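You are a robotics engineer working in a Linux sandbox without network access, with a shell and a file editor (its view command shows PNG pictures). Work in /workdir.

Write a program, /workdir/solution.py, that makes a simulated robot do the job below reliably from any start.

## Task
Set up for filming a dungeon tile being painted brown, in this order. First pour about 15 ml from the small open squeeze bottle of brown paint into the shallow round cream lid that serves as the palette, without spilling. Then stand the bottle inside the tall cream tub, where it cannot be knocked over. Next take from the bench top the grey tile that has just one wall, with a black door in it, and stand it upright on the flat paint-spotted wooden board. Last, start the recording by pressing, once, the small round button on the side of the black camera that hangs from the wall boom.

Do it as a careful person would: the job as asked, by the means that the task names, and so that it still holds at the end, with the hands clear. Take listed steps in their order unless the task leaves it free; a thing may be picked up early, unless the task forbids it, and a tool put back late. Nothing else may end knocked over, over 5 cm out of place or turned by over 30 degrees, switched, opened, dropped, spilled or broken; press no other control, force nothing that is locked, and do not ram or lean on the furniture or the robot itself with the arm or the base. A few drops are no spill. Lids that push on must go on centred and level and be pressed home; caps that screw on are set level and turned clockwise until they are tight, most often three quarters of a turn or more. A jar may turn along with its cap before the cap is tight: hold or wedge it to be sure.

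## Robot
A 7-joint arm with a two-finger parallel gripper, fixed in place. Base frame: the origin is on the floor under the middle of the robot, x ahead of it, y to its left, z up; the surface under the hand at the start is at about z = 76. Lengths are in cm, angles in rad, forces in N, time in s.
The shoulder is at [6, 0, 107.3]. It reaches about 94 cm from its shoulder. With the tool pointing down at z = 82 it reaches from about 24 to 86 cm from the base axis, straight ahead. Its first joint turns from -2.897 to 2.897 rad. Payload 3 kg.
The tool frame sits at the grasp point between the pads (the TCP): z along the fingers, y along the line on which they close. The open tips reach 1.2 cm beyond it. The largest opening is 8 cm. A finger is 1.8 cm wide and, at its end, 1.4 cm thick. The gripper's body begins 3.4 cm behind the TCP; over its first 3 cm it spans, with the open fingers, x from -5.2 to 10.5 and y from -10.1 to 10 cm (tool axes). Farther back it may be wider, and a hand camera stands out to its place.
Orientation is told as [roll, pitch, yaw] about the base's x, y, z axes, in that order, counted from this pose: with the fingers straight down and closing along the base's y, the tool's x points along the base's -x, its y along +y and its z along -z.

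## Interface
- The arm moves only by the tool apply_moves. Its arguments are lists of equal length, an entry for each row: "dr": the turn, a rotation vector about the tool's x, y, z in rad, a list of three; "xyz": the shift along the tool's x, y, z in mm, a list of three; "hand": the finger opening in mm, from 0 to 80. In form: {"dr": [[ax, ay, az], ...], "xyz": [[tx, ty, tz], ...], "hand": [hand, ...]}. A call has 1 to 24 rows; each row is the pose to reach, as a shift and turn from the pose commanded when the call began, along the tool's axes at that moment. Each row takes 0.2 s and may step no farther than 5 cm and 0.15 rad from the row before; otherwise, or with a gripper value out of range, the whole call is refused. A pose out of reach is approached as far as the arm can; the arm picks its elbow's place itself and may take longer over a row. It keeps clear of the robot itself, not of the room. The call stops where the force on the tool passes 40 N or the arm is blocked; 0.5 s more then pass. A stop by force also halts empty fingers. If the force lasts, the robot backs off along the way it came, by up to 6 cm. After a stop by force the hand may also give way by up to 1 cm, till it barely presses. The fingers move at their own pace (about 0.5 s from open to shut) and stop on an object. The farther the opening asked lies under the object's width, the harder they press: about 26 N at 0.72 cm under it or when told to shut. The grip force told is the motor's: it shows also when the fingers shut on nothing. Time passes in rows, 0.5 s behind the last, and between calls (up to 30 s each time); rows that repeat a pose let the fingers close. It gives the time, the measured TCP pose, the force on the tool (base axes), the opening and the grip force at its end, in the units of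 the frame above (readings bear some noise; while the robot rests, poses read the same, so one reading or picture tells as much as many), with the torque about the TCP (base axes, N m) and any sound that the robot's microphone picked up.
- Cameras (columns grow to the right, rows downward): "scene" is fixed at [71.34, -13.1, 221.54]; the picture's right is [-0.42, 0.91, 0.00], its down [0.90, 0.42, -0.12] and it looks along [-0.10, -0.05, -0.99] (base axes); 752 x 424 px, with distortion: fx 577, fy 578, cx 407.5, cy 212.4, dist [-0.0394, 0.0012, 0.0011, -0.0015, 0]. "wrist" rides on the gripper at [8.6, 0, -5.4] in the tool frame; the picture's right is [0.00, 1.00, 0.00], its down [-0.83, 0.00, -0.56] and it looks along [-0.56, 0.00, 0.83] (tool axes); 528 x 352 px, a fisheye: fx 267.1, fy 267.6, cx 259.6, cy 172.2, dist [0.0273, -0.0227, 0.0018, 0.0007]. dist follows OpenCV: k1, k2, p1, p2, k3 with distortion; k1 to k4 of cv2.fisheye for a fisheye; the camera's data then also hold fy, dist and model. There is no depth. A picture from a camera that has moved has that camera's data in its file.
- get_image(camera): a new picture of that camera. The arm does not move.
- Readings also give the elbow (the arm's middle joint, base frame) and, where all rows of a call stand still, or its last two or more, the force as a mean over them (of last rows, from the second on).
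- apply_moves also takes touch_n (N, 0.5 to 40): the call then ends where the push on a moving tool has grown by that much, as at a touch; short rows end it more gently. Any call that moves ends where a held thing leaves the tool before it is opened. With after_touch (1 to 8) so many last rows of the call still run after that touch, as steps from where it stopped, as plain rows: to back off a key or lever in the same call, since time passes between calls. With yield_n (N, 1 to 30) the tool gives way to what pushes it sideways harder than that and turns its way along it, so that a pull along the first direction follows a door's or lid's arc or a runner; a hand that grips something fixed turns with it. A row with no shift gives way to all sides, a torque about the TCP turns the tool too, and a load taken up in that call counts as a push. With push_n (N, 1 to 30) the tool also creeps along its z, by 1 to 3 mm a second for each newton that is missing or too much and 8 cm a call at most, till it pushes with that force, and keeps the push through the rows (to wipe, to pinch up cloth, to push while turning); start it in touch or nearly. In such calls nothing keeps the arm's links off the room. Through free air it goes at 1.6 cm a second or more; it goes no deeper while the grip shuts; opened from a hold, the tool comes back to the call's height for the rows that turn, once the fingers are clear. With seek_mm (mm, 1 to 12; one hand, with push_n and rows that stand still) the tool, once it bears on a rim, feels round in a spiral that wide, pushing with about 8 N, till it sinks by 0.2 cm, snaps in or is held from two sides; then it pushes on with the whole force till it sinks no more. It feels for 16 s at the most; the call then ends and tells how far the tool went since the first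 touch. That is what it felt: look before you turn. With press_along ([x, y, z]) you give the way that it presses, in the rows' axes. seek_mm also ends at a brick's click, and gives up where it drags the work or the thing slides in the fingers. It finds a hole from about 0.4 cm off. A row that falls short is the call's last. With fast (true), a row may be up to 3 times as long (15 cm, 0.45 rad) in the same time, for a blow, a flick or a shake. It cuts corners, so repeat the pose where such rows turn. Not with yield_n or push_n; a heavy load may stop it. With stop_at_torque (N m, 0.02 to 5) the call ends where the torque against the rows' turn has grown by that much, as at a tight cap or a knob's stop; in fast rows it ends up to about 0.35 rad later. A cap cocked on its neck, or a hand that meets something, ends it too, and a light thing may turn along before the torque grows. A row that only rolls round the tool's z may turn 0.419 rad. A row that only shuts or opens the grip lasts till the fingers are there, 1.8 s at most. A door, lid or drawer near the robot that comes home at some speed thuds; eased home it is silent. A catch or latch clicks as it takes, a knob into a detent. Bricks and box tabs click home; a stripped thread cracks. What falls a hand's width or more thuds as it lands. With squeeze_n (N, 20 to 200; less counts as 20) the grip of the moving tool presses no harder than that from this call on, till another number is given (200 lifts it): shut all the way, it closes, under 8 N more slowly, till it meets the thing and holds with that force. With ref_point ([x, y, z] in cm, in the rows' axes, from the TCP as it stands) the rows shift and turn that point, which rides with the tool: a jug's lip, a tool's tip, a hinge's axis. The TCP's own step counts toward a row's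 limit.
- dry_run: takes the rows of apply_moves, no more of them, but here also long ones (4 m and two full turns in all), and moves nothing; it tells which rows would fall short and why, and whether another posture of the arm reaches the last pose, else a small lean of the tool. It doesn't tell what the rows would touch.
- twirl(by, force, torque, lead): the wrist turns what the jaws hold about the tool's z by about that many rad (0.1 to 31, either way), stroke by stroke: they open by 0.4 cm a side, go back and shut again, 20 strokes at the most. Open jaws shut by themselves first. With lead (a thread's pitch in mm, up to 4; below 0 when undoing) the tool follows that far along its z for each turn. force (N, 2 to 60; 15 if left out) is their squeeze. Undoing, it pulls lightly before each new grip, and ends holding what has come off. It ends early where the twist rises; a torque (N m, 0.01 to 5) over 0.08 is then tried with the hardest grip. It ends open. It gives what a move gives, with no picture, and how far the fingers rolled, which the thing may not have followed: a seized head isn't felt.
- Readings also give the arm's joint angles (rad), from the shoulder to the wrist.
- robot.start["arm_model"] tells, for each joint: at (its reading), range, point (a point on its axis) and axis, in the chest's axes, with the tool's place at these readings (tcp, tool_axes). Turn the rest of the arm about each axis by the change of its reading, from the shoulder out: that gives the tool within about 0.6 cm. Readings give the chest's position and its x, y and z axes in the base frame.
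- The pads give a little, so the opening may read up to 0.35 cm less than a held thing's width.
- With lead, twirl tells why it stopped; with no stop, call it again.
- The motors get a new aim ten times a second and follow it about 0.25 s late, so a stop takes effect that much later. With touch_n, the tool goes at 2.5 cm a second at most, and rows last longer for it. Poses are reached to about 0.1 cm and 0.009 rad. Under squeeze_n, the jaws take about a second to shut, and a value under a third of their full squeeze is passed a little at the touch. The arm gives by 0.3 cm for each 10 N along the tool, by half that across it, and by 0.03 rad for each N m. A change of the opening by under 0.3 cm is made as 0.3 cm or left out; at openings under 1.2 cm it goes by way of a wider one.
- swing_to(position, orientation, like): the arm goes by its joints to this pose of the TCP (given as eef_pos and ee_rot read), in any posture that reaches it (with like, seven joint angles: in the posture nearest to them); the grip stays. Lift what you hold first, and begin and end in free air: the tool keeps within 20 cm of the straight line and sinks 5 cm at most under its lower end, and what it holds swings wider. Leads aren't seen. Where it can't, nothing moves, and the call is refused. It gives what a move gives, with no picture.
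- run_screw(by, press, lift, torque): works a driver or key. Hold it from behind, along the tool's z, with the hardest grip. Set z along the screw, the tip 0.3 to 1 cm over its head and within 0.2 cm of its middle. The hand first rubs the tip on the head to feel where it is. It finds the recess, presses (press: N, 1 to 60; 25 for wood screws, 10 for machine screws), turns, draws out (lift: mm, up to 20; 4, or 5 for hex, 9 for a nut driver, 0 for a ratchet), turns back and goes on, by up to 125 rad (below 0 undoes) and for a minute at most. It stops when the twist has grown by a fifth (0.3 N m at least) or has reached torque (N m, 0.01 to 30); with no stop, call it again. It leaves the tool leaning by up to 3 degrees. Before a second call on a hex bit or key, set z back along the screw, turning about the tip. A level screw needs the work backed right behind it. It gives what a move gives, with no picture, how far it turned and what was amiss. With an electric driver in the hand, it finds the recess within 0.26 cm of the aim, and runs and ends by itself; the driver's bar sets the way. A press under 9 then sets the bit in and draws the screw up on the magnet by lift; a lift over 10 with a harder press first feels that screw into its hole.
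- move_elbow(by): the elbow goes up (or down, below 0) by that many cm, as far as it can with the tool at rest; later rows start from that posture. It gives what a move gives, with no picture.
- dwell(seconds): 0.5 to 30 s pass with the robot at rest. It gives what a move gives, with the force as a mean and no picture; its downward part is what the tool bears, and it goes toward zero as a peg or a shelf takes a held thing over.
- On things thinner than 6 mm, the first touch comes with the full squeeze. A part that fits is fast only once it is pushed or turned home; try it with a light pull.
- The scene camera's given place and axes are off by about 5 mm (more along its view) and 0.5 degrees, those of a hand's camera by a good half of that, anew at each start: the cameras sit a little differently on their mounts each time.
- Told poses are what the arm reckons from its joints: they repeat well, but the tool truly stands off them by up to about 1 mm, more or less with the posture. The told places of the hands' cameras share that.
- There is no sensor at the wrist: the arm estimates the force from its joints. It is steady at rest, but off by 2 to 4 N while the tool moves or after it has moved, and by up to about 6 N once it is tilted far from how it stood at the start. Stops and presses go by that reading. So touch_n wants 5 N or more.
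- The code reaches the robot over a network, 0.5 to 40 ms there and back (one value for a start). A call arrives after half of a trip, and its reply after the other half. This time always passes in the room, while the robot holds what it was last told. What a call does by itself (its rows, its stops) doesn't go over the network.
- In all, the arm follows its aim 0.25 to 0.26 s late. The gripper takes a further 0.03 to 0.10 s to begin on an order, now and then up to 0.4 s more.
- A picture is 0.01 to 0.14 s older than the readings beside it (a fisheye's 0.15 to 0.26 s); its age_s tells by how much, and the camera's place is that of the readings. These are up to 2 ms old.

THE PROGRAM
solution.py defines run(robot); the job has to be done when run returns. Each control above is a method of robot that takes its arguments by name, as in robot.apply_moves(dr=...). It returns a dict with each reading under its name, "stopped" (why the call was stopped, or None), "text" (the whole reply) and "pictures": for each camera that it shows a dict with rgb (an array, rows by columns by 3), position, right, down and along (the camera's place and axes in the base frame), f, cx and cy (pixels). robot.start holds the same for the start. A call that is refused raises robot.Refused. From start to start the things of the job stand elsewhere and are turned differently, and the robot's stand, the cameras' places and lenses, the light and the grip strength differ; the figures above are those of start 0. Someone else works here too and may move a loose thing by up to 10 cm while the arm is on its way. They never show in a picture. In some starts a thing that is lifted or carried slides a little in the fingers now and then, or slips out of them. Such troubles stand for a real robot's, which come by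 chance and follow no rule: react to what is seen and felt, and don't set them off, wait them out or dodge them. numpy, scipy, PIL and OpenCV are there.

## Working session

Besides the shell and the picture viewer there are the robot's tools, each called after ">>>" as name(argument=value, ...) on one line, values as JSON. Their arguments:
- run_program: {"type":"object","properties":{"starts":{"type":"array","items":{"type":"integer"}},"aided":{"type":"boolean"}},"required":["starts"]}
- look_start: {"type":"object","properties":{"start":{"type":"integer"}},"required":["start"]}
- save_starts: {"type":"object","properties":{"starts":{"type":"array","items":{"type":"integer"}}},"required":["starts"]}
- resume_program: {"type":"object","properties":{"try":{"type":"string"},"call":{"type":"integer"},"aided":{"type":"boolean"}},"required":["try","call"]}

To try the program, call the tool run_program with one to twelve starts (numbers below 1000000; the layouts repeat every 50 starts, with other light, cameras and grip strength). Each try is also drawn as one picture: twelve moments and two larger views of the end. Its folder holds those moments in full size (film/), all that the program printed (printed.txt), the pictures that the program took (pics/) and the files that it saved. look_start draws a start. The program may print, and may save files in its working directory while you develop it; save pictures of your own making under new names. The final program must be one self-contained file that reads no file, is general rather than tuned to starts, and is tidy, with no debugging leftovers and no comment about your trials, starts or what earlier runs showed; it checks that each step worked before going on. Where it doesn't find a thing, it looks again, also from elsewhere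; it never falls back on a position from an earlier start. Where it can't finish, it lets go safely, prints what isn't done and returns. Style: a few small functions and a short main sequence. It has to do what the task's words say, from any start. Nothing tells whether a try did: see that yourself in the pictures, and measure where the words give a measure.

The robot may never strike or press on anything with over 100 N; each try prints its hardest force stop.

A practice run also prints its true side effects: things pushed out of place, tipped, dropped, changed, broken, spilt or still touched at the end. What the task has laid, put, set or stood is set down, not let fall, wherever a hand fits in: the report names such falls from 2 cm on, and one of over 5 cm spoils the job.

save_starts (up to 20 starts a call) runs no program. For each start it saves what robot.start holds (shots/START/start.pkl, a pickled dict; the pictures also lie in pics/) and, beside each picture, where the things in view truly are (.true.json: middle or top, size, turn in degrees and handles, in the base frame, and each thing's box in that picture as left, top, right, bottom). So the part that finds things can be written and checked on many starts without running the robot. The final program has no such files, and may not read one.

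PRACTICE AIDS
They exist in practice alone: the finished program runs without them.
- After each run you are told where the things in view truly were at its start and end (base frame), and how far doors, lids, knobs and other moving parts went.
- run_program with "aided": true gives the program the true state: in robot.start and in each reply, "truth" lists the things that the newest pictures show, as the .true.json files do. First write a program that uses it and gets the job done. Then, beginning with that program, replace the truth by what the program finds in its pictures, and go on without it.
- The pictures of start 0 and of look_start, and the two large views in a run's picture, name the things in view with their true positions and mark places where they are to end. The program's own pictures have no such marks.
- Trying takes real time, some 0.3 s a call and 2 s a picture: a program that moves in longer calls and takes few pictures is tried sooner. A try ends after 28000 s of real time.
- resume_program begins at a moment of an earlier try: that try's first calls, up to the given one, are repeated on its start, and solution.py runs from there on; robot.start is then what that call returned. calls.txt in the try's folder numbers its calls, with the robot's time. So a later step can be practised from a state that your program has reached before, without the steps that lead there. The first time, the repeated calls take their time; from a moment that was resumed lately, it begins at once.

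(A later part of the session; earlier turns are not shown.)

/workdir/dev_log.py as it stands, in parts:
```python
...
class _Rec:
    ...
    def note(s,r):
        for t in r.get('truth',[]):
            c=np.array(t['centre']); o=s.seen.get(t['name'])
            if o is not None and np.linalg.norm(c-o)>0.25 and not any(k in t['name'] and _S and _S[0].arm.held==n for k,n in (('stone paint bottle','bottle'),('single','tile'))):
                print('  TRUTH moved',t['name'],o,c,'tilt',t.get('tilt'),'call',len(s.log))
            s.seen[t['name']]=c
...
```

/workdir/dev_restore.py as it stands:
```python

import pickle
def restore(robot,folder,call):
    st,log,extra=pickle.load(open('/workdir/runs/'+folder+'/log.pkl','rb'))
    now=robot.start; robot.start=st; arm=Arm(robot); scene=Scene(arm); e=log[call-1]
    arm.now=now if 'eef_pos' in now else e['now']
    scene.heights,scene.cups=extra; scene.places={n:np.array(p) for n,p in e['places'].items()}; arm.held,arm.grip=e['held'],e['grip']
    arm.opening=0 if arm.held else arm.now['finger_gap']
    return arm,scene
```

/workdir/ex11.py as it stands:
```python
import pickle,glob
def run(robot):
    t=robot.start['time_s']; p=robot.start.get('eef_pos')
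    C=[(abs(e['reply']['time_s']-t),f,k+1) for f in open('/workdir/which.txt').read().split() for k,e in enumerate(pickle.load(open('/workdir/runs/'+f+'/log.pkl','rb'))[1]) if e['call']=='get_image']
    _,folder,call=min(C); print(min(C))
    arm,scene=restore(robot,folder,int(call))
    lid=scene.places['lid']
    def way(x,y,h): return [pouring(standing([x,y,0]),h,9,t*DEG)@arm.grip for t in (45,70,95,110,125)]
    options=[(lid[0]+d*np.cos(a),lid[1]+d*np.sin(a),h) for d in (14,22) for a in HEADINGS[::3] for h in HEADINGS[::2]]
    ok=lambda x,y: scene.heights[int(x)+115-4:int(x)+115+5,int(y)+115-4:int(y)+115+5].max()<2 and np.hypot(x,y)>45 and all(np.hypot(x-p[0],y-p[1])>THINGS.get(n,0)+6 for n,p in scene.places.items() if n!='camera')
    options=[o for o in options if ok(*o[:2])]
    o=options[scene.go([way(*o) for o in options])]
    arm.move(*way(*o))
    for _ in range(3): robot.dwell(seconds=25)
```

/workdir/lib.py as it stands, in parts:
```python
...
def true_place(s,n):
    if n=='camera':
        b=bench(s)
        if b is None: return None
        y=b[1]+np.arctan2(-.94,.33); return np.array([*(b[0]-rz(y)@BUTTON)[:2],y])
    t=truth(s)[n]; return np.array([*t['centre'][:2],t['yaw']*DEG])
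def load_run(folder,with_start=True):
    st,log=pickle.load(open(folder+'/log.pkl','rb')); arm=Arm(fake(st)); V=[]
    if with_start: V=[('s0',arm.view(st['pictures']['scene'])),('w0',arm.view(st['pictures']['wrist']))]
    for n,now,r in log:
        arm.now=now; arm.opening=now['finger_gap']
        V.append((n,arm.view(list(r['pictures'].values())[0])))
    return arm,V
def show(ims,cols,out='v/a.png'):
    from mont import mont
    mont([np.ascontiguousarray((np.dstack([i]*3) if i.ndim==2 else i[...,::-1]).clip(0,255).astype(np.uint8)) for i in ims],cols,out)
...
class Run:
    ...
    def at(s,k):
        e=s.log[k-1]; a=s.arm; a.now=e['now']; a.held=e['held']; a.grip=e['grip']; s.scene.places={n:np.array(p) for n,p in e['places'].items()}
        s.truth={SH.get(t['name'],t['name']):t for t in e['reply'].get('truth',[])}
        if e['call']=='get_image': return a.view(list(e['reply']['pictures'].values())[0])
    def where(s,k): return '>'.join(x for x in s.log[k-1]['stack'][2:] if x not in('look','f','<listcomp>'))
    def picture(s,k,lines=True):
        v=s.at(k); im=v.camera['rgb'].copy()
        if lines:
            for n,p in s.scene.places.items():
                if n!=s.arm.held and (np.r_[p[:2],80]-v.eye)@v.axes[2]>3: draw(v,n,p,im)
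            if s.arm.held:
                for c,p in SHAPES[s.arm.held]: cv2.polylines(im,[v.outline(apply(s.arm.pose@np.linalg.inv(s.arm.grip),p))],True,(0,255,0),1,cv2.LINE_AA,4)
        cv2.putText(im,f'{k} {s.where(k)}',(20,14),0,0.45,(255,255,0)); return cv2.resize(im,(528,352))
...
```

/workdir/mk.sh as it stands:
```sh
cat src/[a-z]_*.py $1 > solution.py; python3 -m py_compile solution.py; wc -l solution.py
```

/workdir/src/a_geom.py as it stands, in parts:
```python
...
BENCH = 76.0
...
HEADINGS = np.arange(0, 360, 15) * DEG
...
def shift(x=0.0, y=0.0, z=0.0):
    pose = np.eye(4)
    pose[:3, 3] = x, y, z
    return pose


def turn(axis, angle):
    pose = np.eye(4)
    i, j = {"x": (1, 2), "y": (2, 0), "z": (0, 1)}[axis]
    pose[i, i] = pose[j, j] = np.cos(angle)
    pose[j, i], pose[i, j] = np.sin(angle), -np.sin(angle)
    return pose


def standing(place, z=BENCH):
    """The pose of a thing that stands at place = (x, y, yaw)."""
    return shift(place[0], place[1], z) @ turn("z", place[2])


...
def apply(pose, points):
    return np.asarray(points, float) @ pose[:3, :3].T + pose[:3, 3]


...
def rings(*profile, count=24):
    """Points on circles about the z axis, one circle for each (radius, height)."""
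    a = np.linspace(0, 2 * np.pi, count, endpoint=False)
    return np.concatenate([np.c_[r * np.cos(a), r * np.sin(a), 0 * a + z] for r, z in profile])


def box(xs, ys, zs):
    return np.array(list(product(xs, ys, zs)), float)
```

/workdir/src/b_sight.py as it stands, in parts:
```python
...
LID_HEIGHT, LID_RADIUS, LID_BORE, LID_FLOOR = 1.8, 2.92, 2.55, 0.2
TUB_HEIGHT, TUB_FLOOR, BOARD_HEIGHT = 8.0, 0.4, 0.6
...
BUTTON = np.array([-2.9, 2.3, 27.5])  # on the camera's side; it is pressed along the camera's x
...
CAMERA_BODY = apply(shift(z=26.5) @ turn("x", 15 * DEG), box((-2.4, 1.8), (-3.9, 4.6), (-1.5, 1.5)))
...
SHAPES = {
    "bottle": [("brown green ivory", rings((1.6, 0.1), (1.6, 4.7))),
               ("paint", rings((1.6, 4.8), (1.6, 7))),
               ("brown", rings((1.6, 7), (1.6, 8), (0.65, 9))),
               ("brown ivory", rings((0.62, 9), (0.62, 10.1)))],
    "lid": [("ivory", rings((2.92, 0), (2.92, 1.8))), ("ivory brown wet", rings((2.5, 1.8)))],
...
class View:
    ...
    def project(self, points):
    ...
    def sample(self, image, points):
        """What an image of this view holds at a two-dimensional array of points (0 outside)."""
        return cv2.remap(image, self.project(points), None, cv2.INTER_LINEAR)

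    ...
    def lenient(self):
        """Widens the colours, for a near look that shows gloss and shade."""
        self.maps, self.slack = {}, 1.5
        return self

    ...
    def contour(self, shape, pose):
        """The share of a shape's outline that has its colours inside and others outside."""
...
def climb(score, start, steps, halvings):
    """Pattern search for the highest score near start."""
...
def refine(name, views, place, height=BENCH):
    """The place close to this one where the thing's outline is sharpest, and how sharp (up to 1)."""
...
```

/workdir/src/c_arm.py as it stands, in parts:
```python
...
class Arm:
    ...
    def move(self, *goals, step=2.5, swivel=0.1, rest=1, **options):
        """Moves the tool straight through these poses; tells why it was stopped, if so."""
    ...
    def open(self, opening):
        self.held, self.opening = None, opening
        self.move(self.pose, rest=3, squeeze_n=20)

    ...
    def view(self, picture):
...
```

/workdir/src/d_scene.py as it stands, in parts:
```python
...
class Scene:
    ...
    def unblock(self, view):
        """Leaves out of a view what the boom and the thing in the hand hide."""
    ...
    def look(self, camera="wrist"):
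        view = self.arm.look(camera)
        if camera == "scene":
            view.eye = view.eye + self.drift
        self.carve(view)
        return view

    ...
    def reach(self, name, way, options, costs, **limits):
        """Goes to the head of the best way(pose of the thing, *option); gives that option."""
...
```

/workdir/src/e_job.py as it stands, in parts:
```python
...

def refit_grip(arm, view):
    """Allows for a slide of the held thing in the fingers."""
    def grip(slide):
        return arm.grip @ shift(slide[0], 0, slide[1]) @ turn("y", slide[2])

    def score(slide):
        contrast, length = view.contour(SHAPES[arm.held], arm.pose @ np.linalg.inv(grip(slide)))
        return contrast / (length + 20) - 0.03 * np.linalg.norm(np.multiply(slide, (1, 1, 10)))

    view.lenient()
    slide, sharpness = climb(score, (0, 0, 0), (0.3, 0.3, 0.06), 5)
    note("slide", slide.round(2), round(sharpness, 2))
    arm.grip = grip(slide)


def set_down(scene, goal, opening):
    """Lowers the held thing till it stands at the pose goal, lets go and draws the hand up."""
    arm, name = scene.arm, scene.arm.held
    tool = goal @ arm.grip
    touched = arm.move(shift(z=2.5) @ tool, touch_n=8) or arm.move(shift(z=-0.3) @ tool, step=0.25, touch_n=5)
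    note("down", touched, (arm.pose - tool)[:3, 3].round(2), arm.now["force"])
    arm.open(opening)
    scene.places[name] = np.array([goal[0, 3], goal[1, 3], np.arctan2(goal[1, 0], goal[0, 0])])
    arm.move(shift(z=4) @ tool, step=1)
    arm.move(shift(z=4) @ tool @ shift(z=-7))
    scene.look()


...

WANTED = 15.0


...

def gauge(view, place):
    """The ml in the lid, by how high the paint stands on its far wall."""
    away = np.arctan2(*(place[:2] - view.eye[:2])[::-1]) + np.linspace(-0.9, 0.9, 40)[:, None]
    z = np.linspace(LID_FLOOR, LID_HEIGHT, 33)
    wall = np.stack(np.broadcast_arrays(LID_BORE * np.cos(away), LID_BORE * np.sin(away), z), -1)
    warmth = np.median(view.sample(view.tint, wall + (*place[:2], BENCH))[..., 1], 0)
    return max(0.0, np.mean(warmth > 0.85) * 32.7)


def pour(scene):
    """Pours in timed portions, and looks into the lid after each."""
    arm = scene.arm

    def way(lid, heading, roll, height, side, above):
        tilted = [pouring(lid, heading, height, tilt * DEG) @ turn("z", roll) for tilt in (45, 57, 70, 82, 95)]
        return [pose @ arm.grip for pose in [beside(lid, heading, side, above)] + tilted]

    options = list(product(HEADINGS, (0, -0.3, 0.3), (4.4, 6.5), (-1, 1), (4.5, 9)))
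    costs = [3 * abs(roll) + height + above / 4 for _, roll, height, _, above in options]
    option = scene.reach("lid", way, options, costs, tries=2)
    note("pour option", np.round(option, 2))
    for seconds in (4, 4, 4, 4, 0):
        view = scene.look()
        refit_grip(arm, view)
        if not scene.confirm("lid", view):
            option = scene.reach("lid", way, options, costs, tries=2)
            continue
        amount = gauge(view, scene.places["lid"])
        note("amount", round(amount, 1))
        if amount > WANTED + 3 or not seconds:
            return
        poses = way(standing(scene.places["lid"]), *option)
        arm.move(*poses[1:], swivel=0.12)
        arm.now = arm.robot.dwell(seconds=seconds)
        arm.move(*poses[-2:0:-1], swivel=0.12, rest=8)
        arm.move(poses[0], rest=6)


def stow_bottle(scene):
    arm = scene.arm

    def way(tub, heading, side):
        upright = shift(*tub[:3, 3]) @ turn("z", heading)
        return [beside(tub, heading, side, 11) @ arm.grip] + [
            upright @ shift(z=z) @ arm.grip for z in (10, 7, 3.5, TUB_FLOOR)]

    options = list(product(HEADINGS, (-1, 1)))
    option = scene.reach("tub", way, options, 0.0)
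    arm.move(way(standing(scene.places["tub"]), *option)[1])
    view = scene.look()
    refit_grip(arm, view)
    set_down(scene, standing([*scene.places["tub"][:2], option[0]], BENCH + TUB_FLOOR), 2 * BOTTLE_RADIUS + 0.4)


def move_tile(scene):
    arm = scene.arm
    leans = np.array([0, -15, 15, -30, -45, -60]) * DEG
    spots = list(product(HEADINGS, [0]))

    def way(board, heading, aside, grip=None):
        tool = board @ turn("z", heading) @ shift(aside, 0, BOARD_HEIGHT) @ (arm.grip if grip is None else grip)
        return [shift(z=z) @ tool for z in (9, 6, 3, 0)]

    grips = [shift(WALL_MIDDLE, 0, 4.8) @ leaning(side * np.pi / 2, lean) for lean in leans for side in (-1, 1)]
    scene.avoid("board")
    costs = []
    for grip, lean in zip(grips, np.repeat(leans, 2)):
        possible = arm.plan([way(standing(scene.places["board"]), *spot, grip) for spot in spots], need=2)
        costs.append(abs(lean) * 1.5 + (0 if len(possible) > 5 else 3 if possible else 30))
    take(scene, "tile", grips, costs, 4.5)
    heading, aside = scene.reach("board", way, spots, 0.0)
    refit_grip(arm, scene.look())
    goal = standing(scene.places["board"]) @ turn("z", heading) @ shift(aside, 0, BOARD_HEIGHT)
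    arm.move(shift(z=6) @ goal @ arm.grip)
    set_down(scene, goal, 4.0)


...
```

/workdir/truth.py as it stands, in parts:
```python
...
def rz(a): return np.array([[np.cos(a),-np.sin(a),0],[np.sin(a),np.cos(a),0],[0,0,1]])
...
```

>>> resume_program(try="019_start0", call=37)

```text
start 0: the program crashed; ended at 82 s after 0 calls; force stops 0; side effects: earth stone is still touched; picture: runs/022_start0/film.png
truly, at the start (base frame, cm): earth stone paint bottle middle [70.2, -23.4, 81.1], turned -121.0 degrees; palette lid middle [52.2, -46.6, 76.9], turned -87.0 degrees; cream mixing tub middle [90.1, -10.1, 80.0], turned 88.0 degrees; single doorway tile middle [59.2, 9.1, 78.9], turned -145.0 degrees; drying board middle [45.8, -31.4, 76.3], turned -12.0 degrees; overhead camera record key middle [61.3, -46.1, 103.5], slid to -0.0 (shut 0.0, open 0.2)
truly, at the end (base frame, cm): earth stone paint bottle middle [44.1, -43.0, 84.5], turned 124.0 degrees; palette lid middle [52.2, -46.6, 76.9], turned -87.0 degrees; cream mixing tub middle [90.1, -10.1, 80.0], turned 88.0 degrees; single doorway tile middle [59.2, 9.1, 78.9], turned -145.0 degrees; drying board middle [45.8, -31.4, 76.3], turned -12.0 degrees; overhead camera middle [59.6, -49.0, 102.7], turned to -35.0 degrees (shut -35.0, open 35.0); used paper towel middle [47.5, -66.0, 76.4], its own corners [[56.8, -62.1, 76.9], [40.2, -59.5, 76.0], [38.3, -70.1, 76.4], [54.8, -72.6, 76.3]], 100% lying open; corner doorway tile middle [66.5, -54.2, 78.9], turned 160.0 degrees; fine paint brush middle [63.8, -66.0, 76.3], turned 86.0 degrees; rinse water cup middle [82.0, -48.6, 81.0], turned -90.0 degrees; castle grey paint bottle cap middle [69.5, -74.5, 87.5], turned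 -150.0 degrees; castle grey paint bottle middle [69.5, -74.5, 81.2], turned -150.0 degrees; earth stone paint bottle cap middle [75.0, -20.0, 77.9], turned -90.0 degrees
truly, parts that move: overhead camera record key slides from 0 (shut) to 2 (open) mm: -0 at the start, -0 to -0 on the way, -0 at the end; overhead camera turns from -35 (shut) to 35 (open) degrees: -35 at the start, -35 to -35 on the way, -35 at the end
Traceback (most recent call last):
  File "solution.py", line 1011, in run
    C=[(abs(e['reply']['time_s']-t),f,k+1) for f in open('/workdir/which.txt').read().split() for k,e in enumerate(pickle.load(open('/workdir/runs/'+f+'/log.pkl','rb'))[1]) if e['call']=='get_image']
            ~~~~~~~~~~^^^^^^^^^^
KeyError: 'time_s'
```

```bash
cd /workdir && sed -i "s/abs(e\['reply'\]\['time_s'\]-t)/abs(e['now']['time_s']-t)+np.abs(np.subtract(e['now']['eef_pos'],p)).sum()/" ex11.py && sh mk.sh "dev_restore.py ex11.py"
```

```text
1021 solution.py
```

>>> resume_program(try="019_start0", call=32)

```text
start 0: the program ran to its end; ended at 150 s after 5 calls; force stops 0; side effects: spilled 39 ml or g; earth stone is still touched; something was spilt; picture: runs/023_start0/film.png
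truly, at the start (base frame, cm): earth stone paint bottle middle [70.2, -23.4, 81.1], turned -121.0 degrees; palette lid middle [52.2, -46.6, 76.9], turned -87.0 degrees; cream mixing tub middle [90.1, -10.1, 80.0], turned 88.0 degrees; single doorway tile middle [59.2, 9.1, 78.9], turned -145.0 degrees; drying board middle [45.8, -31.4, 76.3], turned -12.0 degrees; overhead camera record key middle [61.3, -46.1, 103.5], slid to -0.0 (shut 0.0, open 0.2)
truly, at the end (base frame, cm): earth stone paint bottle middle [39.9, -43.5, 88.2], turned -164.0 degrees; palette lid middle [52.2, -46.6, 76.9], turned -87.0 degrees; cream mixing tub middle [90.1, -10.1, 80.0], turned 88.0 degrees; single doorway tile middle [59.2, 9.1, 78.9], turned -145.0 degrees; drying board middle [45.8, -31.4, 76.3], turned -12.0 degrees; used paper towel middle [47.5, -66.0, 76.4], its own corners [[56.8, -62.1, 76.9], [40.2, -59.5, 76.0], [38.3, -70.1, 76.4], [54.8, -72.6, 76.3]], 100% lying open; overhead camera middle [59.6, -49.0, 102.7], turned to -35.0 degrees (shut -35.0, open 35.0); corner doorway tile middle [66.5, -54.2, 78.9], turned 160.0 degrees; fine paint brush middle [63.8, -66.0, 76.3], turned 86.0 degrees; castle grey paint bottle cap middle [69.5, -74.5, 87.5], turned -150.0 degrees; castle grey paint bottle middle [69.5, -74.5, 81.2], turned -150.0 degrees; rinse water cup middle [82.0, -48.6, 81.0], turned -90.0 degrees
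truly, parts that move: overhead camera record key slides from 0 (shut) to 2 (open) mm: -0 at the start, -0 to -0 on the way, -0 at the end; overhead camera turns from -35 (shut) to 35 (open) degrees: -35 at the start, -35 to -35 on the way, -35 at the end
(np.float64(0.030000000000001137), '019_start0', 32)
```

>>> resume_program(try="019_start0", call=37)

```text
start 0: the program ran to its end; ended at 164 s after 5 calls; force stops 0; side effects: spilled 24 ml or g; earth stone is still touched; something was spilt; picture: runs/024_start0/film.png
truly, at the start (base frame, cm): earth stone paint bottle middle [70.2, -23.4, 81.1], turned -121.0 degrees; palette lid middle [52.2, -46.6, 76.9], turned -87.0 degrees; cream mixing tub middle [90.1, -10.1, 80.0], turned 88.0 degrees; single doorway tile middle [59.2, 9.1, 78.9], turned -145.0 degrees; drying board middle [45.8, -31.4, 76.3], turned -12.0 degrees; overhead camera record key middle [61.3, -46.1, 103.5], slid to -0.0 (shut 0.0, open 0.2)
truly, at the end (base frame, cm): earth stone paint bottle middle [40.0, -43.5, 88.2], turned -165.0 degrees; palette lid middle [52.2, -46.6, 76.9], turned -87.0 degrees; cream mixing tub middle [90.1, -10.1, 80.0], turned 88.0 degrees; single doorway tile middle [59.2, 9.1, 78.9], turned -145.0 degrees; drying board middle [45.8, -31.4, 76.3], turned -12.0 degrees; used paper towel middle [47.5, -66.0, 76.4], its own corners [[56.8, -62.1, 76.9], [40.2, -59.5, 76.0], [38.3, -70.1, 76.4], [54.8, -72.6, 76.3]], 100% lying open; overhead camera middle [59.6, -49.0, 102.7], turned to -35.0 degrees (shut -35.0, open 35.0); corner doorway tile middle [66.5, -54.2, 78.9], turned 160.0 degrees; fine paint brush middle [63.8, -66.0, 76.3], turned 86.0 degrees;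 castle grey paint bottle cap middle [69.5, -74.5, 87.5], turned -150.0 degrees; castle grey paint bottle middle [69.5, -74.5, 81.2], turned -150.0 degrees; rinse water cup middle [82.0, -48.6, 81.0], turned -90.0 degrees
truly, parts that move: overhead camera record key slides from 0 (shut) to 2 (open) mm: -0 at the start, -0 to -0 on the way, -0 at the end; overhead camera turns from -35 (shut) to 35 (open) degrees: -35 at the start, -35 to -35 on the way, -35 at the end
(np.float64(0.04999999999999716), '019_start0', 37)
```

>>> resume_program(try="019_start24", call=26)

```text
start 24: the program ran to its end; ended at 146 s after 8 calls; force stops 0; side effects: spilled 44 ml or g; earth stone is still touched; something was spilt; picture: runs/025_start24/film.png
truly, at the start (base frame, cm): earth stone paint bottle middle [31.9, 56.2, 81.1], turned -120.0 degrees; palette lid middle [56.5, 41.5, 76.9], turned 133.0 degrees; cream mixing tub middle [73.0, 57.1, 80.0], turned 151.0 degrees; single doorway tile middle [51.6, 61.1, 78.9], turned -68.0 degrees; drying board middle [21.5, 42.9, 76.3], turned 13.0 degrees; overhead camera middle [55.6, 21.6, 102.7], turned to -35.0 degrees (shut -35.0, open 35.0)
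truly, at the end (base frame, cm): earth stone paint bottle middle [43.9, 38.3, 88.1], turned -161.0 degrees; palette lid middle [56.5, 41.5, 76.9], turned 133.0 degrees; cream mixing tub middle [73.0, 57.1, 80.0], turned 151.0 degrees; single doorway tile middle [51.6, 61.1, 78.9], turned -68.0 degrees; drying board middle [21.5, 42.9, 76.3], turned 13.0 degrees; overhead camera record key middle [54.7, 24.9, 103.5], slid to -0.0 (shut 0.0, open 0.2); overhead camera middle [55.6, 21.6, 102.7], turned to -35.0 degrees (shut -35.0, open 35.0); rinse water cup middle [71.1, 37.8, 81.0], turned -45.0 degrees; corner doorway tile middle [64.1, 22.8, 78.9], turned -155.0 degrees; blue acrylic bottle middle [59.3, 76.8, 85.8], turned -62.0 degrees; fine paint brush middle [70.6, 12.6, 76.3], turned 131.0 degrees; blue acrylic bottle cap middle [59.3, 76.8, 96.5], turned -62.0 degrees; grey floor tile middle [17.0, 72.1, 76.4], turned -40.0 degrees; bare floor tile middle [23.0, 78.1, 76.3], turned -48.0 degrees; used paper towel middle [59.1, 1.1, 76.4], its own corners [[62.9, 10.4, 76.9], [49.3, 0.5, 76.0], [55.4, -8.3, 76.4], [68.9, 1.6, 76.3]], 100% lying open
truly, parts that move: overhead camera turns from -35 (shut) to 35 (open) degrees: -35 at the start, -35 to -35 on the way, -35 at the end; overhead camera record key slides from 0 (shut) to 2 (open) mm: -0 at the start, -0 to -0 on the way, -0 at the end
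(np.float64(0.3399999999999963), '019_start24', 25)
```

>>> resume_program(try="019_start24", call=31)

```text
start 24: the program ran to its end; ended at 153 s after 5 calls; force stops 0; side effects: spilled 29 ml or g; earth stone is still touched; something was spilt; picture: runs/026_start24/film.png
truly, at the start (base frame, cm): earth stone paint bottle middle [31.9, 56.2, 81.1], turned -120.0 degrees; palette lid middle [56.5, 41.5, 76.9], turned 133.0 degrees; cream mixing tub middle [73.0, 57.1, 80.0], turned 151.0 degrees; single doorway tile middle [51.6, 61.1, 78.9], turned -68.0 degrees; drying board middle [21.5, 42.9, 76.3], turned 13.0 degrees; overhead camera middle [55.6, 21.6, 102.7], turned to -35.0 degrees (shut -35.0, open 35.0)
truly, at the end (base frame, cm): earth stone paint bottle middle [43.8, 38.8, 88.3], turned -161.0 degrees; palette lid middle [56.5, 41.5, 76.9], turned 133.0 degrees; cream mixing tub middle [73.0, 57.1, 80.0], turned 151.0 degrees; single doorway tile middle [51.6, 61.1, 78.9], turned -68.0 degrees; drying board middle [21.5, 42.9, 76.3], turned 13.0 degrees; overhead camera record key middle [54.7, 24.9, 103.5], slid to -0.0 (shut 0.0, open 0.2); overhead camera middle [55.6, 21.6, 102.7], turned to -35.0 degrees (shut -35.0, open 35.0); rinse water cup middle [71.1, 37.8, 81.0], turned -45.0 degrees; corner doorway tile middle [64.1, 22.8, 78.9], turned -155.0 degrees; blue acrylic bottle middle [59.3, 76.8, 85.8], turned -62.0 degrees; blue acrylic bottle cap middle [59.3, 76.8, 96.5], turned -62.0 degrees; fine paint brush middle [70.6, 12.6, 76.3], turned 131.0 degrees; grey floor tile middle [17.0, 72.1, 76.4], turned -40.0 degrees; bare floor tile middle [23.0, 78.1, 76.3], turned -48.0 degrees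; used paper towel middle [59.1, 1.1, 76.4], its own corners [[62.9, 10.4, 76.9], [49.3, 0.5, 76.0], [55.4, -8.3, 76.4], [68.9, 1.6, 76.3]], 100% lying open
truly, parts that move: overhead camera turns from -35 (shut) to 35 (open) degrees: -35 at the start, -35 to -35 on the way, -35 at the end; overhead camera record key slides from 0 (shut) to 2 (open) mm: -0 at the start, -0 to -0 on the way, -0 at the end
(np.float64(0.029999999999986926), '019_start24', 31)
```

```bash
cd /workdir && export OMP_NUM_THREADS=1 OPENBLAS_NUM_THREADS=1; python3 - <<'E'
p='src/e_job.py'; s=open(p).read()
a=s.index('def gauge'); b=s.index('def pour(')
s=s[:a]+'''def gauge(view, place):
    """The ml in the lid: by the paint's height on the far wall, or by the spread of a first puddle."""
    lid = standing([*place[:2], np.arctan2(*(place[:2] - view.eye[:2])[::-1])])
    floor = box(np.linspace(-0.6, 2.3, 20), np.linspace(-2.3, 2.3, 30), [PUDDLE_HEIGHT])
    floor = apply(lid, floor[np.linalg.norm(floor[:, :2], axis=1) < 2.3])[None]
    covered = np.mean(view.sample(view.tint, floor)[..., 1] > 0.7)
    ochre = np.exp(view.light) * np.maximum(view.tint[..., 1] - 0.35, 0)
    heights = np.linspace(0.2, LID_HEIGHT, 65)
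    wall = np.array([rings((LID_BORE, z), count=150)[np.r_[-20:21]] for z in heights])
    ochre = view.sample(ochre, apply(lid, wall))
    painted = ochre > 0.5 * np.maximum(ochre.max(0), 0.7 * np.percentile(view.sample(np.exp(view.light) * np.maximum(view.tint[..., 1] - 0.35, 0), floor), 70))
    level = np.median((painted * heights[:, None]).max(0))
    note("  covered", round(covered, 2), "level", round(level, 2))
    return 10 * covered if covered < 0.75 else max(8.0, ML_PER_CM * (level - LID_FLOOR))


'''+s[b:]
s=s.replace('WANTED = 15.0\n','WANTED, ML_PER_CM, PUDDLE_HEIGHT = 15.0, 20.4, 0.6\n')
s=s.replace('(45, 57, 70, 82, 95)','(45, 57, 68, 79, 90)')
s=s.replace('for seconds in (4, 4, 4, 4, 0):','for seconds in (1, 1, 1, 1, 1, 1, 1, 0):')
s=s.replace('''        arm.move(*poses[1:], swivel=0.12)
        arm.now = arm.robot.dwell(seconds=seconds)
        arm.move(*poses[-2:0:-1], swivel=0.12, rest=8)
''','''        arm.move(*poses[1:4], rest=0)
        arm.move(*poses[4:], *poses[-1:] * int(5 * seconds), *poses[-2:2:-1], rest=0)
        arm.move(*poses[2:0:-1], rest=6)
''')
s=s.replace('if amount > WANTED + 3 or','if amount > WANTED + 1 or')
a=s.index('def stow_bottle'); b=s.index('def move_tile')
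s=s[:a]+'''def stow_bottle(scene):
    """Lowers the bottle into the tub as deep as the fingers, which don't fit in, allow."""
    arm = scene.arm

    def way(tub, heading):
        upright = shift(*tub[:3, 3]) @ turn("z", heading)
        return [upright @ shift(x, 0, z) @ arm.grip for x, z in ((-6, 10), (0, 10), (0, 7), (0, 4), (0, 1.6))]

    heading, = scene.reach("tub", way, list(product(HEADINGS)), 0.0)
    refit_grip(arm, scene.look())
    arm.move(way(standing(scene.places["tub"]), heading)[1])
    tips = apply(arm.grip, box((-0.9, 0.9), [0], [1.1]))[:, 2].min()
    set_down(scene, standing([*scene.places["tub"][:2], heading], BENCH + max(TUB_FLOOR, TUB_HEIGHT + 0.5 - tips)), 6.0)


'''+s[b:]
a=s.index('def refit_grip'); b=s.index('def set_down')
s=s[:a]+'''def refit_grip(arm, view):
    """Allows for a slide of the held thing in the fingers."""
    def grip(x, z, angle, y=0):
        return arm.grip @ shift(x, y, z) @ turn("y", angle)

    def score(slide):
        contrast, length = view.contour(SHAPES[arm.held], arm.pose @ np.linalg.inv(grip(*slide)))
        return contrast / (length + 20) - 0.03 * np.linalg.norm(np.multiply(slide[:3], (1, 1, 10)))

    view.lenient()
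    slide, sharpness = climb(score, (0, 0, 0, 0), (0.3, 0.3, 0.06, 0.1), 5)
    note("slide", slide.round(2), round(sharpness, 2))
    arm.grip = grip(*slide[:3])


'''+s[b:]
open(p,'w').write(s)
p='dev_log.py'; s=open(p).read()
s=s.replace("if o is not None and np","if o is not None and 'clear mix' not in t['name'] and np")
open(p,'w').write(s)
E
cat > t18.py <<'E'
from lib import *
for f,ks in eval(sys.argv[1]):
    r=Run(f)
    for k in ks:
        v=r.scene.unblock(r.at(k)).lenient(); p,q=refine('lid',[v],r.scene.places['lid'])
        print(f,k,round(gauge(v,p),1))
E
python3 t18.py "[('019_start0',[27,32,37]),('019_start24',[26,31,36]),('014_start0',[36,40])]"; sh mk.sh dev_log.py
```

```text
  covered 0.11 level 0.0
019_start0 27 1.1
  covered 0.6 level 0.0
019_start0 32 6.0
  covered 1.0 level 1.25
019_start0 37 21.4
  covered 0.04 level 0.0
019_start24 26 0.4
  covered 1.0 level 0.95
019_start24 31 15.3
  covered 1.0 level 1.5
019_start24 36 26.5
  covered 0.11 level 0.0
014_start0 36 1.1
  covered 0.5 level 0.0
014_start0 40 5.0
1040 solution.py
```

>>> run_program(starts=[0,1,3], aided=true)

```text
start 0: the program ran to its end; ended at 181 s after 102 calls; force stops 0; side effects: none; picture: runs/027_start0/film.png
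truly, at the start (base frame, cm): earth stone paint bottle middle [70.2, -23.4, 81.1], turned -121.0 degrees; palette lid middle [52.2, -46.6, 76.9], turned -87.0 degrees; cream mixing tub middle [90.1, -10.1, 80.0], turned 88.0 degrees; single doorway tile middle [59.2, 9.1, 78.9], turned -145.0 degrees; drying board middle [45.8, -31.4, 76.3], turned -12.0 degrees; overhead camera record key middle [61.3, -46.1, 103.5], slid to -0.0 (shut 0.0, open 0.2)
truly, at the end (base frame, cm): earth stone paint bottle middle [90.6, -10.2, 81.5], turned -166.0 degrees; palette lid middle [52.2, -46.6, 76.9], turned -87.0 degrees; cream mixing tub middle [90.1, -10.1, 80.0], turned 88.0 degrees; single doorway tile middle [45.8, -31.2, 79.5], turned 153.0 degrees; drying board middle [45.8, -31.4, 76.3], turned -12.0 degrees; overhead camera middle [59.6, -49.0, 102.7], turned to -34.5 degrees (shut -35.0, open 35.0); corner doorway tile middle [66.5, -54.2, 78.9], turned 160.0 degrees; earth stone paint bottle cap middle [75.0, -20.0, 77.9], turned -90.0 degrees; rinse water cup middle [82.0, -48.6, 81.0], turned -90.0 degrees; fine paint brush middle [63.8, -66.0, 76.3], turned 86.0 degrees; used paper towel middle [47.5, -66.0, 76.4], its own corners [[56.8, -62.1, 76.9], [40.2, -59.5, 76.0], [38.3, -70.1, 76.4], [54.8, -72.6, 76.3]], 100% lying open
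truly, parts that move: overhead camera record key slides from 0 (shut) to 2 (open) mm: -0 at the start, -0 to 0.1 on the way, 0.1 at the end; overhead camera turns from -35 (shut) to 35 (open) degrees: -35 at the start, -35 to -34.5 on the way, -34.5 at the end
2  0.02  0.  ] 0.86
  covered 1.0 level 0.75
amount 11.2
slide [ 0.    0.02  0.   -0.06] 0.59
confirm lid [-0.02  0.    0.  ] 0.86
  covered 1.0 level 0.75
amount 11.2
confirm tub [-0.13 -0.15  0.  ] 0.82
slide [0.   0.   0.   0.14] 0.02
down None [ 0.02 -0.08 -0.26] [0.0, 0.9, -3.0]
  TRUTH moved earth stone paint bottle [84.7 -8.6 90.8] [ 90.6 -10.2  81.5] tilt 0 call 72
confirm tile [-0.05 -0.6  -0.03] 0.55
confirm tile [0.25 0.07 0.  ] 0.44
confirm board [ 0.25  0.07 -0.01] 0.83
slide [ 0.22 -0.22  0.02 -0.2 ] 0.34
  stopped call 87 ['move_tile', 'set_down', 'move'] stopped in row 13: the force on the tool changed by as much as was asked; the commanded pose now lies on the row's line, as far along as the tool got
down stopped in row 13: the force on the tool changed by as much as was asked; the commanded pose now lies on the row's line, as far along as the tool got [ 0.03 -0.   -0.16] [1.3, 0.6, -0.5]
  TRUTH moved single doorway tile [ 45.9 -31.4  88.5] [ 45.8 -31.2  79.5] tilt 0 call 91
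button [30. 40. 45.] [-3.66  3.08 27.34] 0.046180807 [ 61.84 -45.43 103.34]
  stopped call 99 ['press_button', 'move'] stopped in row 20: the force on the tool changed by as much as was asked; the commanded pose now lies on the row's line, as far along as the tool got
stopped in row 20: the force on the tool changed by as much as was asked; the commanded pose now lies on the row's line, as far along as the tool got [1.21339814 0.04175532 0.03378493] [0.9, 1.3, -1.9] time_s: 178.8
eef_pos: [60.3, -44.85, 102.94]
ee_rot: [0.698, -0.571, -1.616]
force: [-0.2, 4.0, -2.5]
moment: [-0.25, -0.04, -0.11]
finger_gap: 0.0
gripper_force: 9.5
joint angles: [-0.934, 0.354, 0.206, 2.112, -0.255, -0.185, 0.904]
elbow: [18.39, -13.88, 134.12]
joints allow a turn about the tool's z of: [2.793, -5.585]
chest position: [0.01, 0.01, 107.31]
chest axes: [[1.0, 0.0, 0.0], [0.0, 1.0, 0.0], [0.0, 0.0, 1.0]]
stopped in row 20: the force on the tool changed by as much as was asked; the commanded pose now lies on the row's line, as far along as the tool got
time_s: 180.9
eef_pos: [55.6, -34.71, 102.8]
ee_rot: [0.703, -0.571, -1.627]
force: [1.6, 1.9, -2.3]
moment: [-0.21, -0.14, -0.11]
finger_gap: 0.0
gripper_force: 9.5
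joint angles: [-0.546, 0.119, -0.052, 2.473, 0.051, -0.323, 0.763]
elbow: [15.91, -6.51, 137.7]
joints allow a turn about the tool's z of: [2.618, -5.76]
chest position: [-0.0, 0.01, 107.31]
chest axes: [[1.0, 0.0, 0.0001], [0.0, 1.0, 0.0], [-0.0001, 0.0, 1.0]]
cpu 24 calls 102

start 1: the program ran to its end; ended at 36 s after 22 calls; force stops 0; side effects: earth stone is still touched; picture: runs/027_start1/film.png
truly, at the start (base frame, cm): earth stone paint bottle middle [10.1, 69.7, 81.1], turned 148.0 degrees; palette lid middle [39.1, 77.2, 76.9], turned 34.0 degrees; cream mixing tub middle [22.5, 89.6, 80.0], turned -22.0 degrees; single doorway tile middle [0.4, 62.9, 78.9], turned -25.0 degrees; drying board middle [35.2, 56.3, 76.3], turned 168.0 degrees; overhead camera middle [44.0, 64.6, 102.7], turned to -35.0 degrees (shut -35.0, open 35.0)
truly, at the end (base frame, cm): earth stone paint bottle middle [10.1, 69.7, 87.0], turned 148.0 degrees; palette lid middle [39.1, 77.2, 76.9], turned 34.0 degrees; cream mixing tub middle [22.5, 89.6, 80.0], turned -22.0 degrees; single doorway tile middle [0.4, 62.9, 78.9], turned -25.0 degrees; drying board middle [35.2, 56.3, 76.3], turned 168.0 degrees; earth stone paint bottle cap middle [15.0, 80.0, 77.9], turned 0.0 degrees; grey floor tile middle [-19.0, 73.0, 76.4], turned 5.0 degrees; bare floor tile middle [-19.0, 81.5, 76.3], turned -3.0 degrees; overhead camera middle [44.0, 64.6, 102.7], turned to -35.0 degrees (shut -35.0, open 35.0); blue acrylic bottle middle [7.7, 106.2, 85.8], turned -17.0 degrees; blue acrylic bottle cap middle [7.7, 106.2, 96.5], turned -17.0 degrees; black ink pot lid middle [-20.0, 91.5, 79.9], turned 0.0 degrees; rinse water cup middle [43.6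, 87.0, 81.0], turned 0.0 degrees; black ink pot middle [-20.0, 91.5, 78.0], turned 0.0 degrees; primed floor tile middle [-27.0, 81.5, 76.4], turned 1.0 degrees; corner doorway tile middle [49.2, 71.5, 78.9], turned -110.0 degrees
truly, parts that move: overhead camera turns from -35 (shut) to 35 (open) degrees: -35 at the start, -35 to -35 on the way, -35 at the end
confirm bottle [0.2 0.  0. ] 0.74
confirm bottle [-0.25  0.    0.  ] 0.55
Traceback (most recent call last):
  File "solution.py", line 1001, in run
    pour(scene)
    ~~~~^^^^^^^
  File "solution.py", line 882, in pour
    option = scene.reach("lid", way, options, costs, tries=2)
  File "solution.py", line 777, in reach
    option = options[self.go(ways, costs, but=name, **limits)]
                     ~~~~~~~^^^^^^^^^^^^^^^^^^^^^^^^^^^^^^^^^
  File "solution.py", line 696, in go
    raise Trouble("no clear way for the arm")
<run_path>.Trouble: no clear way for the arm
cpu 12 calls 22

start 3: the program ran to its end; ended at 190 s after 111 calls; force stops 2, the hardest at 42 N; side effects: camera boom is still touched; picture: runs/027_start3/film.png
truly, at the start (base frame, cm): earth stone paint bottle middle [56.6, 36.7, 81.1], turned 134.0 degrees; palette lid middle [61.5, -4.5, 76.9], turned 160.0 degrees; cream mixing tub middle [71.2, 20.5, 80.0], turned 132.0 degrees; single doorway tile middle [61.1, 54.8, 78.9], turned 7.0 degrees; drying board middle [44.3, 31.0, 76.3], turned 171.0 degrees
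truly, at the end (base frame, cm): earth stone paint bottle middle [71.4, 20.1, 81.5], turned -1.0 degrees; palette lid middle [61.5, -4.5, 76.9], turned 160.0 degrees; cream mixing tub middle [71.2, 20.5, 80.0], turned 132.0 degrees; single doorway tile middle [44.2, 30.8, 79.5], turned 21.0 degrees; drying board middle [44.3, 31.0, 76.3], turned 171.0 degrees; overhead camera record key middle [72.4, 14.3, 103.5], slid to -0.0 (shut 0.0, open 0.2); overhead camera middle [73.3, 11.1, 102.7], turned to -35.0 degrees (shut -35.0, open 35.0); corner doorway tile middle [81.8, 12.3, 78.9], turned -155.0 degrees; rinse water cup middle [88.8, 27.2, 81.0], turned -45.0 degrees; fine paint brush middle [88.2, 2.0, 76.3], turned 131.0 degrees; castle grey paint bottle cap middle [98.3, 0.0, 87.5], turned -105.0 degrees; earth stone paint bottle cap middle [63.6, 42.5, 77.9], turned -45.0 degrees; used paper towel middle [76.8, -9.5, 76.4], its own corners [[80.6, -0.2, 76.9], [67.0, -10.1, 76.0], [73.1, -18.9, 76.4], [86.5, -9.0, 76.3]], 100% lying open; castle grey paint bottle middle [98.3, 0.0, 81.2], turned -105.0 degrees; paper towel on the roll middle [113.1, 11.8, 89.8], its own corners [[120.6, 7.4, 76.0], [120.8, 7.9, 103.4], [113.8, 20.0, 103.5], [114.0, 19.9, 76.0]], 3% lying open
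truly, parts that move: overhead camera turns from -35 (shut) to 35 (open) degrees: -35 at the start, -35 to -35 on the way, -35 at the end; overhead camera record key slides from 0 (shut) to 2 (open) mm: -0 at the start, -0 to -0 on the way, -0 at the end
 the tool changed by as much as was asked; the commanded pose now lies on the row's line, as far along as the tool got
down stopped in row 13: the force on the tool changed by as much as was asked; the commanded pose now lies on the row's line, as far along as the tool got [ 0.02 -0.   -0.14] [0.5, 0.2, 0.1]
  TRUTH moved single doorway tile [44.6 31.  88.6] [44.2 30.8 79.5] tilt 0 call 99
button [ 15.  40. 315.] [-3.68  0.83 27.2 ] 0.04638134 [ 79.95  12.98 103.2 ]
  stopped call 107 ['press_button', 'move'] stopped in row 4: the force on the tool passed its limit at 42 N (the readings are from after the stop); the commanded pose is now the measured one
  stopped call 108 ['press_button', 'move'] stopped in row 3: the force on the tool changed by as much as was asked; the commanded pose now lies on the row's line, as far along as the tool got
stopped in row 3: the force on the tool changed by as much as was asked; the commanded pose now lies on the row's line, as far along as the tool got [-6.90100691 -1.59097044 -0.30288174] [-1.0, -2.5, -2.9] time_s: 188.9
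eef_pos: [70.62, 16.23, 102.47]
ee_rot: [-0.696, -0.564, 0.756]
force: [-2.6, -1.7, -1.7]
moment: [-0.14, 0.19, 0.08]
finger_gap: 0.0
gripper_force: 0.4
joint angles: [0.515, 0.241, -0.304, 2.061, -1.384, 0.305, 0.951]
elbow: [20.42, 5.29, 136.11]
joints allow a turn about the tool's z of: [1.047, -4.538]
chest position: [0.01, -0.03, 107.29]
chest axes: [[1.0, 0.0, 0.0001], [0.0, 1.0, 0.0001], [-0.0001, -0.0001, 1.0]]
stops so far: 1, the hardest at 42 N
stopped in row 3: the force on the tool changed by as much as was asked; the commanded pose now lies on the row's line, as far along as the tool got
  stopped call 110 ['press_button', 'move'] stopped in row 2: the force on the tool passed its limit at 40 N (the readings are from after the stop); the commanded pose is now the measured one
time_s: 189.8
eef_pos: [70.63, 16.17, 102.47]
ee_rot: [-0.696, -0.564, 0.758]
force: [0.3, 1.1, -2.3]
moment: [-0.23, 0.21, 0.12]
finger_gap: 0.0
gripper_force: 0.2
joint angles: [0.515, 0.241, -0.305, 2.061, -1.386, 0.304, 0.951]
elbow: [20.42, 5.29, 136.11]
joints allow a turn about the tool's z of: [1.047, -4.538]
chest position: [0.02, -0.02, 107.29]
chest axes: [[1.0, 0.0, 0.0], [0.0, 1.0, 0.0], [0.0, 0.0, 1.0]]
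stops so far: 2, the hardest at 42 N
stopped in row 2: the force on the tool passed its limit at 40 N (the readings are from after the stop); the commanded pose is now the measured one
cpu 26 calls 111
```

```bash
cd /workdir && export OMP_NUM_THREADS=1 OPENBLAS_NUM_THREADS=1; grep -h -E "amount|covered" runs/027_start0/printed.txt | tr '\n' ' '; echo; grep -h -E "amount|covered" runs/027_start3/printed.txt| tr '\n' ' '; cat > t13.py <<'E'
from lib import *
I=[]
for f in ('027_start0','027_start3'):
    r=Run(f); ks=[k for k in r.pics if 'press' in r.where(k)]; r.at(ks[0]); print(r.scene.places['camera'],true_place(int(f[9:]),'camera'))
    for k in ks[:3]:
        im=r.picture(k); v=r.at(k); tp=true_place(int(f[9:]),'camera'); key=[t for e in r.log for t in e['reply'].get('truth',[]) if 'key' in t['name']][0]
        cv2.circle(im,tuple(v.project(key['handles'][0]).round().astype(int).tolist()),9,(0,255,0),1); I.append(im)
show(I,3)
E
python3 t13.py
```

```text
  covered 0.11 level 0.0 amount 1.1   covered 0.31 level 0.0 amount 3.1   covered 0.47 level 0.0 amount 4.7   covered 0.63 level 0.0 amount 6.3   covered 1.0 level 0.57 amount 8.0   covered 1.0 level 0.73 amount 10.7   covered 1.0 level 0.75 amount 11.2   covered 1.0 level 0.75 amount 11.2 
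  covered 0.01 level 0.0 amount 0.1   covered 0.44 level 0.0 amount 4.4   covered 0.64 level 0.25 amount 6.4   covered 1.0 level 0.55 amount 8.0   covered 1.0 level 0.6 amount 8.2   covered 1.0 level 0.62 amount 8.7   covered 1.0 level 0.68 amount 9.7   covered 1.0 level 0.73 amount 10.7 [ 59.3991785  -49.49165006   5.05058959] [ 60.09045567 -49.59814272  -1.23317409]
[73.95570863 11.3100142   5.78598776] None
```

View /workdir/v/a.png

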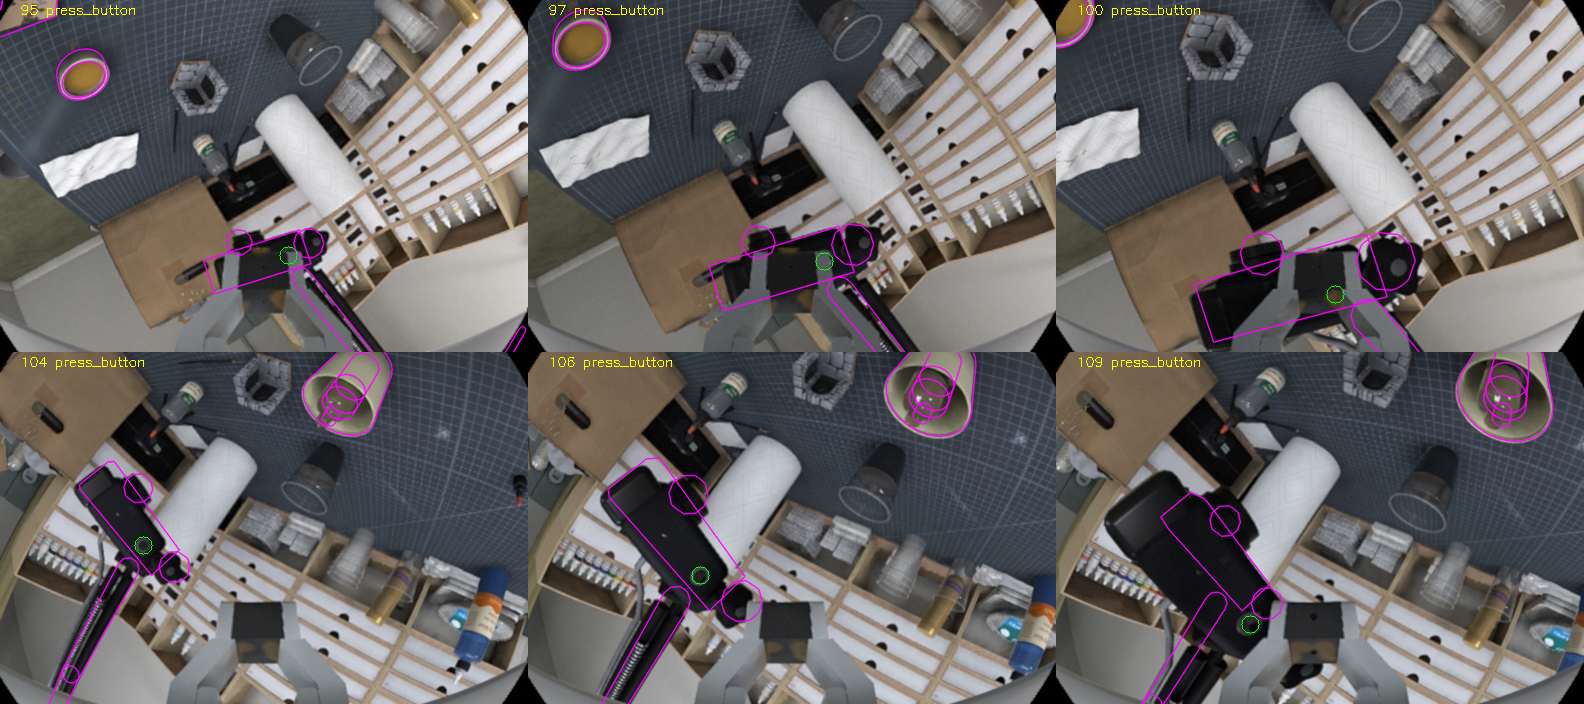

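```bash
cd /workdir && export OMP_NUM_THREADS=1 OPENBLAS_NUM_THREADS=1; cat >> lib.py <<'E'
def side_view(v,p):
    a=np.arctan2(*(v.eye[:2]-p[:2])[::-1])+np.linspace(-1.3,1.3,90)[None]; z=np.linspace(10,2,321)[:,None]
    pts=np.stack(np.broadcast_arrays(1.5*np.cos(a),1.5*np.sin(a),z),-1)+(*p[:2],BENCH)
    im=(v.sample(v.rgb,pts)*1.6).clip(0,255)
    for h in range(3,10): im[(10-h)*40,:6]=(255,0,255)
    return im
E
cat > t13.py <<'E'
from lib import *
I=[]
for s in (6,7,13,23,35):
    arm,V=load_run(f'runs/012_start{s}',False); v=dict(V)['pregrasp']; I.append(side_view(v,refine('bottle',[v.lenient()],true_place(s,'bottle'))[0]))
for f in ('027_start0','027_start1','027_start3','019_start24'):
    r=Run(f); ks=[k for k in r.pics if 'take' in r.where(k)][:2]
    for k in ks:
        v=r.at(k); I.append(side_view(v,refine('bottle',[v.lenient()],r.scene.places['bottle'])[0]))
show(I,len(I))
E
python3 t13.py
```

```text
(no output)
```

View /workdir/v/a.png

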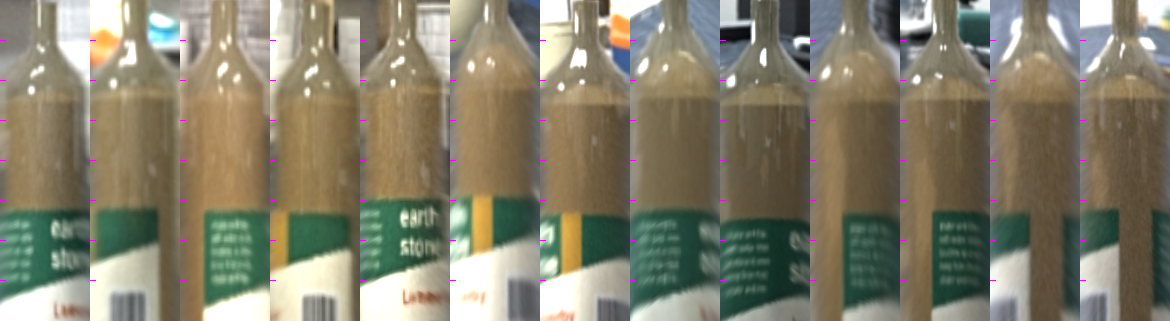

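```bash
cd /workdir && export OMP_NUM_THREADS=1 OPENBLAS_NUM_THREADS=1; cat > t13.py <<'E'
from lib import *
I=[]
def zoom(v,c,half=70,k=3):
    u,w=v.project(apply(c,BUTTON)).round().astype(int); im=(255*(v.rgb/255)**0.55)
    im=cv2.resize(np.pad(im,((half,half),(half,half),(0,0)))[w:w+2*half,u:u+2*half],None,fx=k,fy=k,interpolation=cv2.INTER_CUBIC).clip(0,255).astype(np.uint8)
    P=lambda p:((v.project(apply(c,p))-(u-half,w-half)+.5)*k).round().astype(np.int32)
    for p,col in ((BUTTON+apply(turn('y',np.pi/2),rings((.55,0))),(0,255,0)),((-4.8,4.7,27.5)+apply(turn('y',np.pi/2),rings((1.2,0))),(255,0,255)),(CAMERA_BODY[[0,1,3,2]],(255,255,0))):
        for q in P(p): cv2.circle(im,tuple(q.tolist()),1,col,-1)
    print(apply(np.linalg.inv(c),v.eye).round(1)); return im
for s in (6,7,13,23,35):
    arm,V=load_run(f'runs/012_start{s}',False); I.append(zoom(dict(V)['key'],standing(true_place(s,'camera'))))
r=Run('027_start3'); key=[t for e in r.log for t in e['reply'].get('truth',[]) if 'key' in t['name']][0]; print(key)
y=np.arctan2(*key['axis'][1::-1]); c=standing([*(np.array(key['handles'][0])-rz(y)@BUTTON)[:2],y])
for k in (104,106,109): I.append(zoom(r.at(k),c))
show(I,4)
E
python3 t13.py
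```

```text
[-21.5   2.2  32.6]
[-22.4   2.1  32.5]
[-22.6   2.3  33.1]
[-22.7   2.1  32.8]
[-22.3   2.5  32.8]
{'name': 'overhead camera record key', 'centre': [72.4, 14.3, 103.5], 'handles': [[72.2, 14.4, 103.5]], 'moves': 'slides', 'axis': [0.9, -0.43, 0.0], 'now': -0.0, 'shut_open': [0.0, 0.2]}
[-21.8  -3.9  25.8]
[-15.7  -4.2  25.9]
[-11.3  -3.8  25.3]
```

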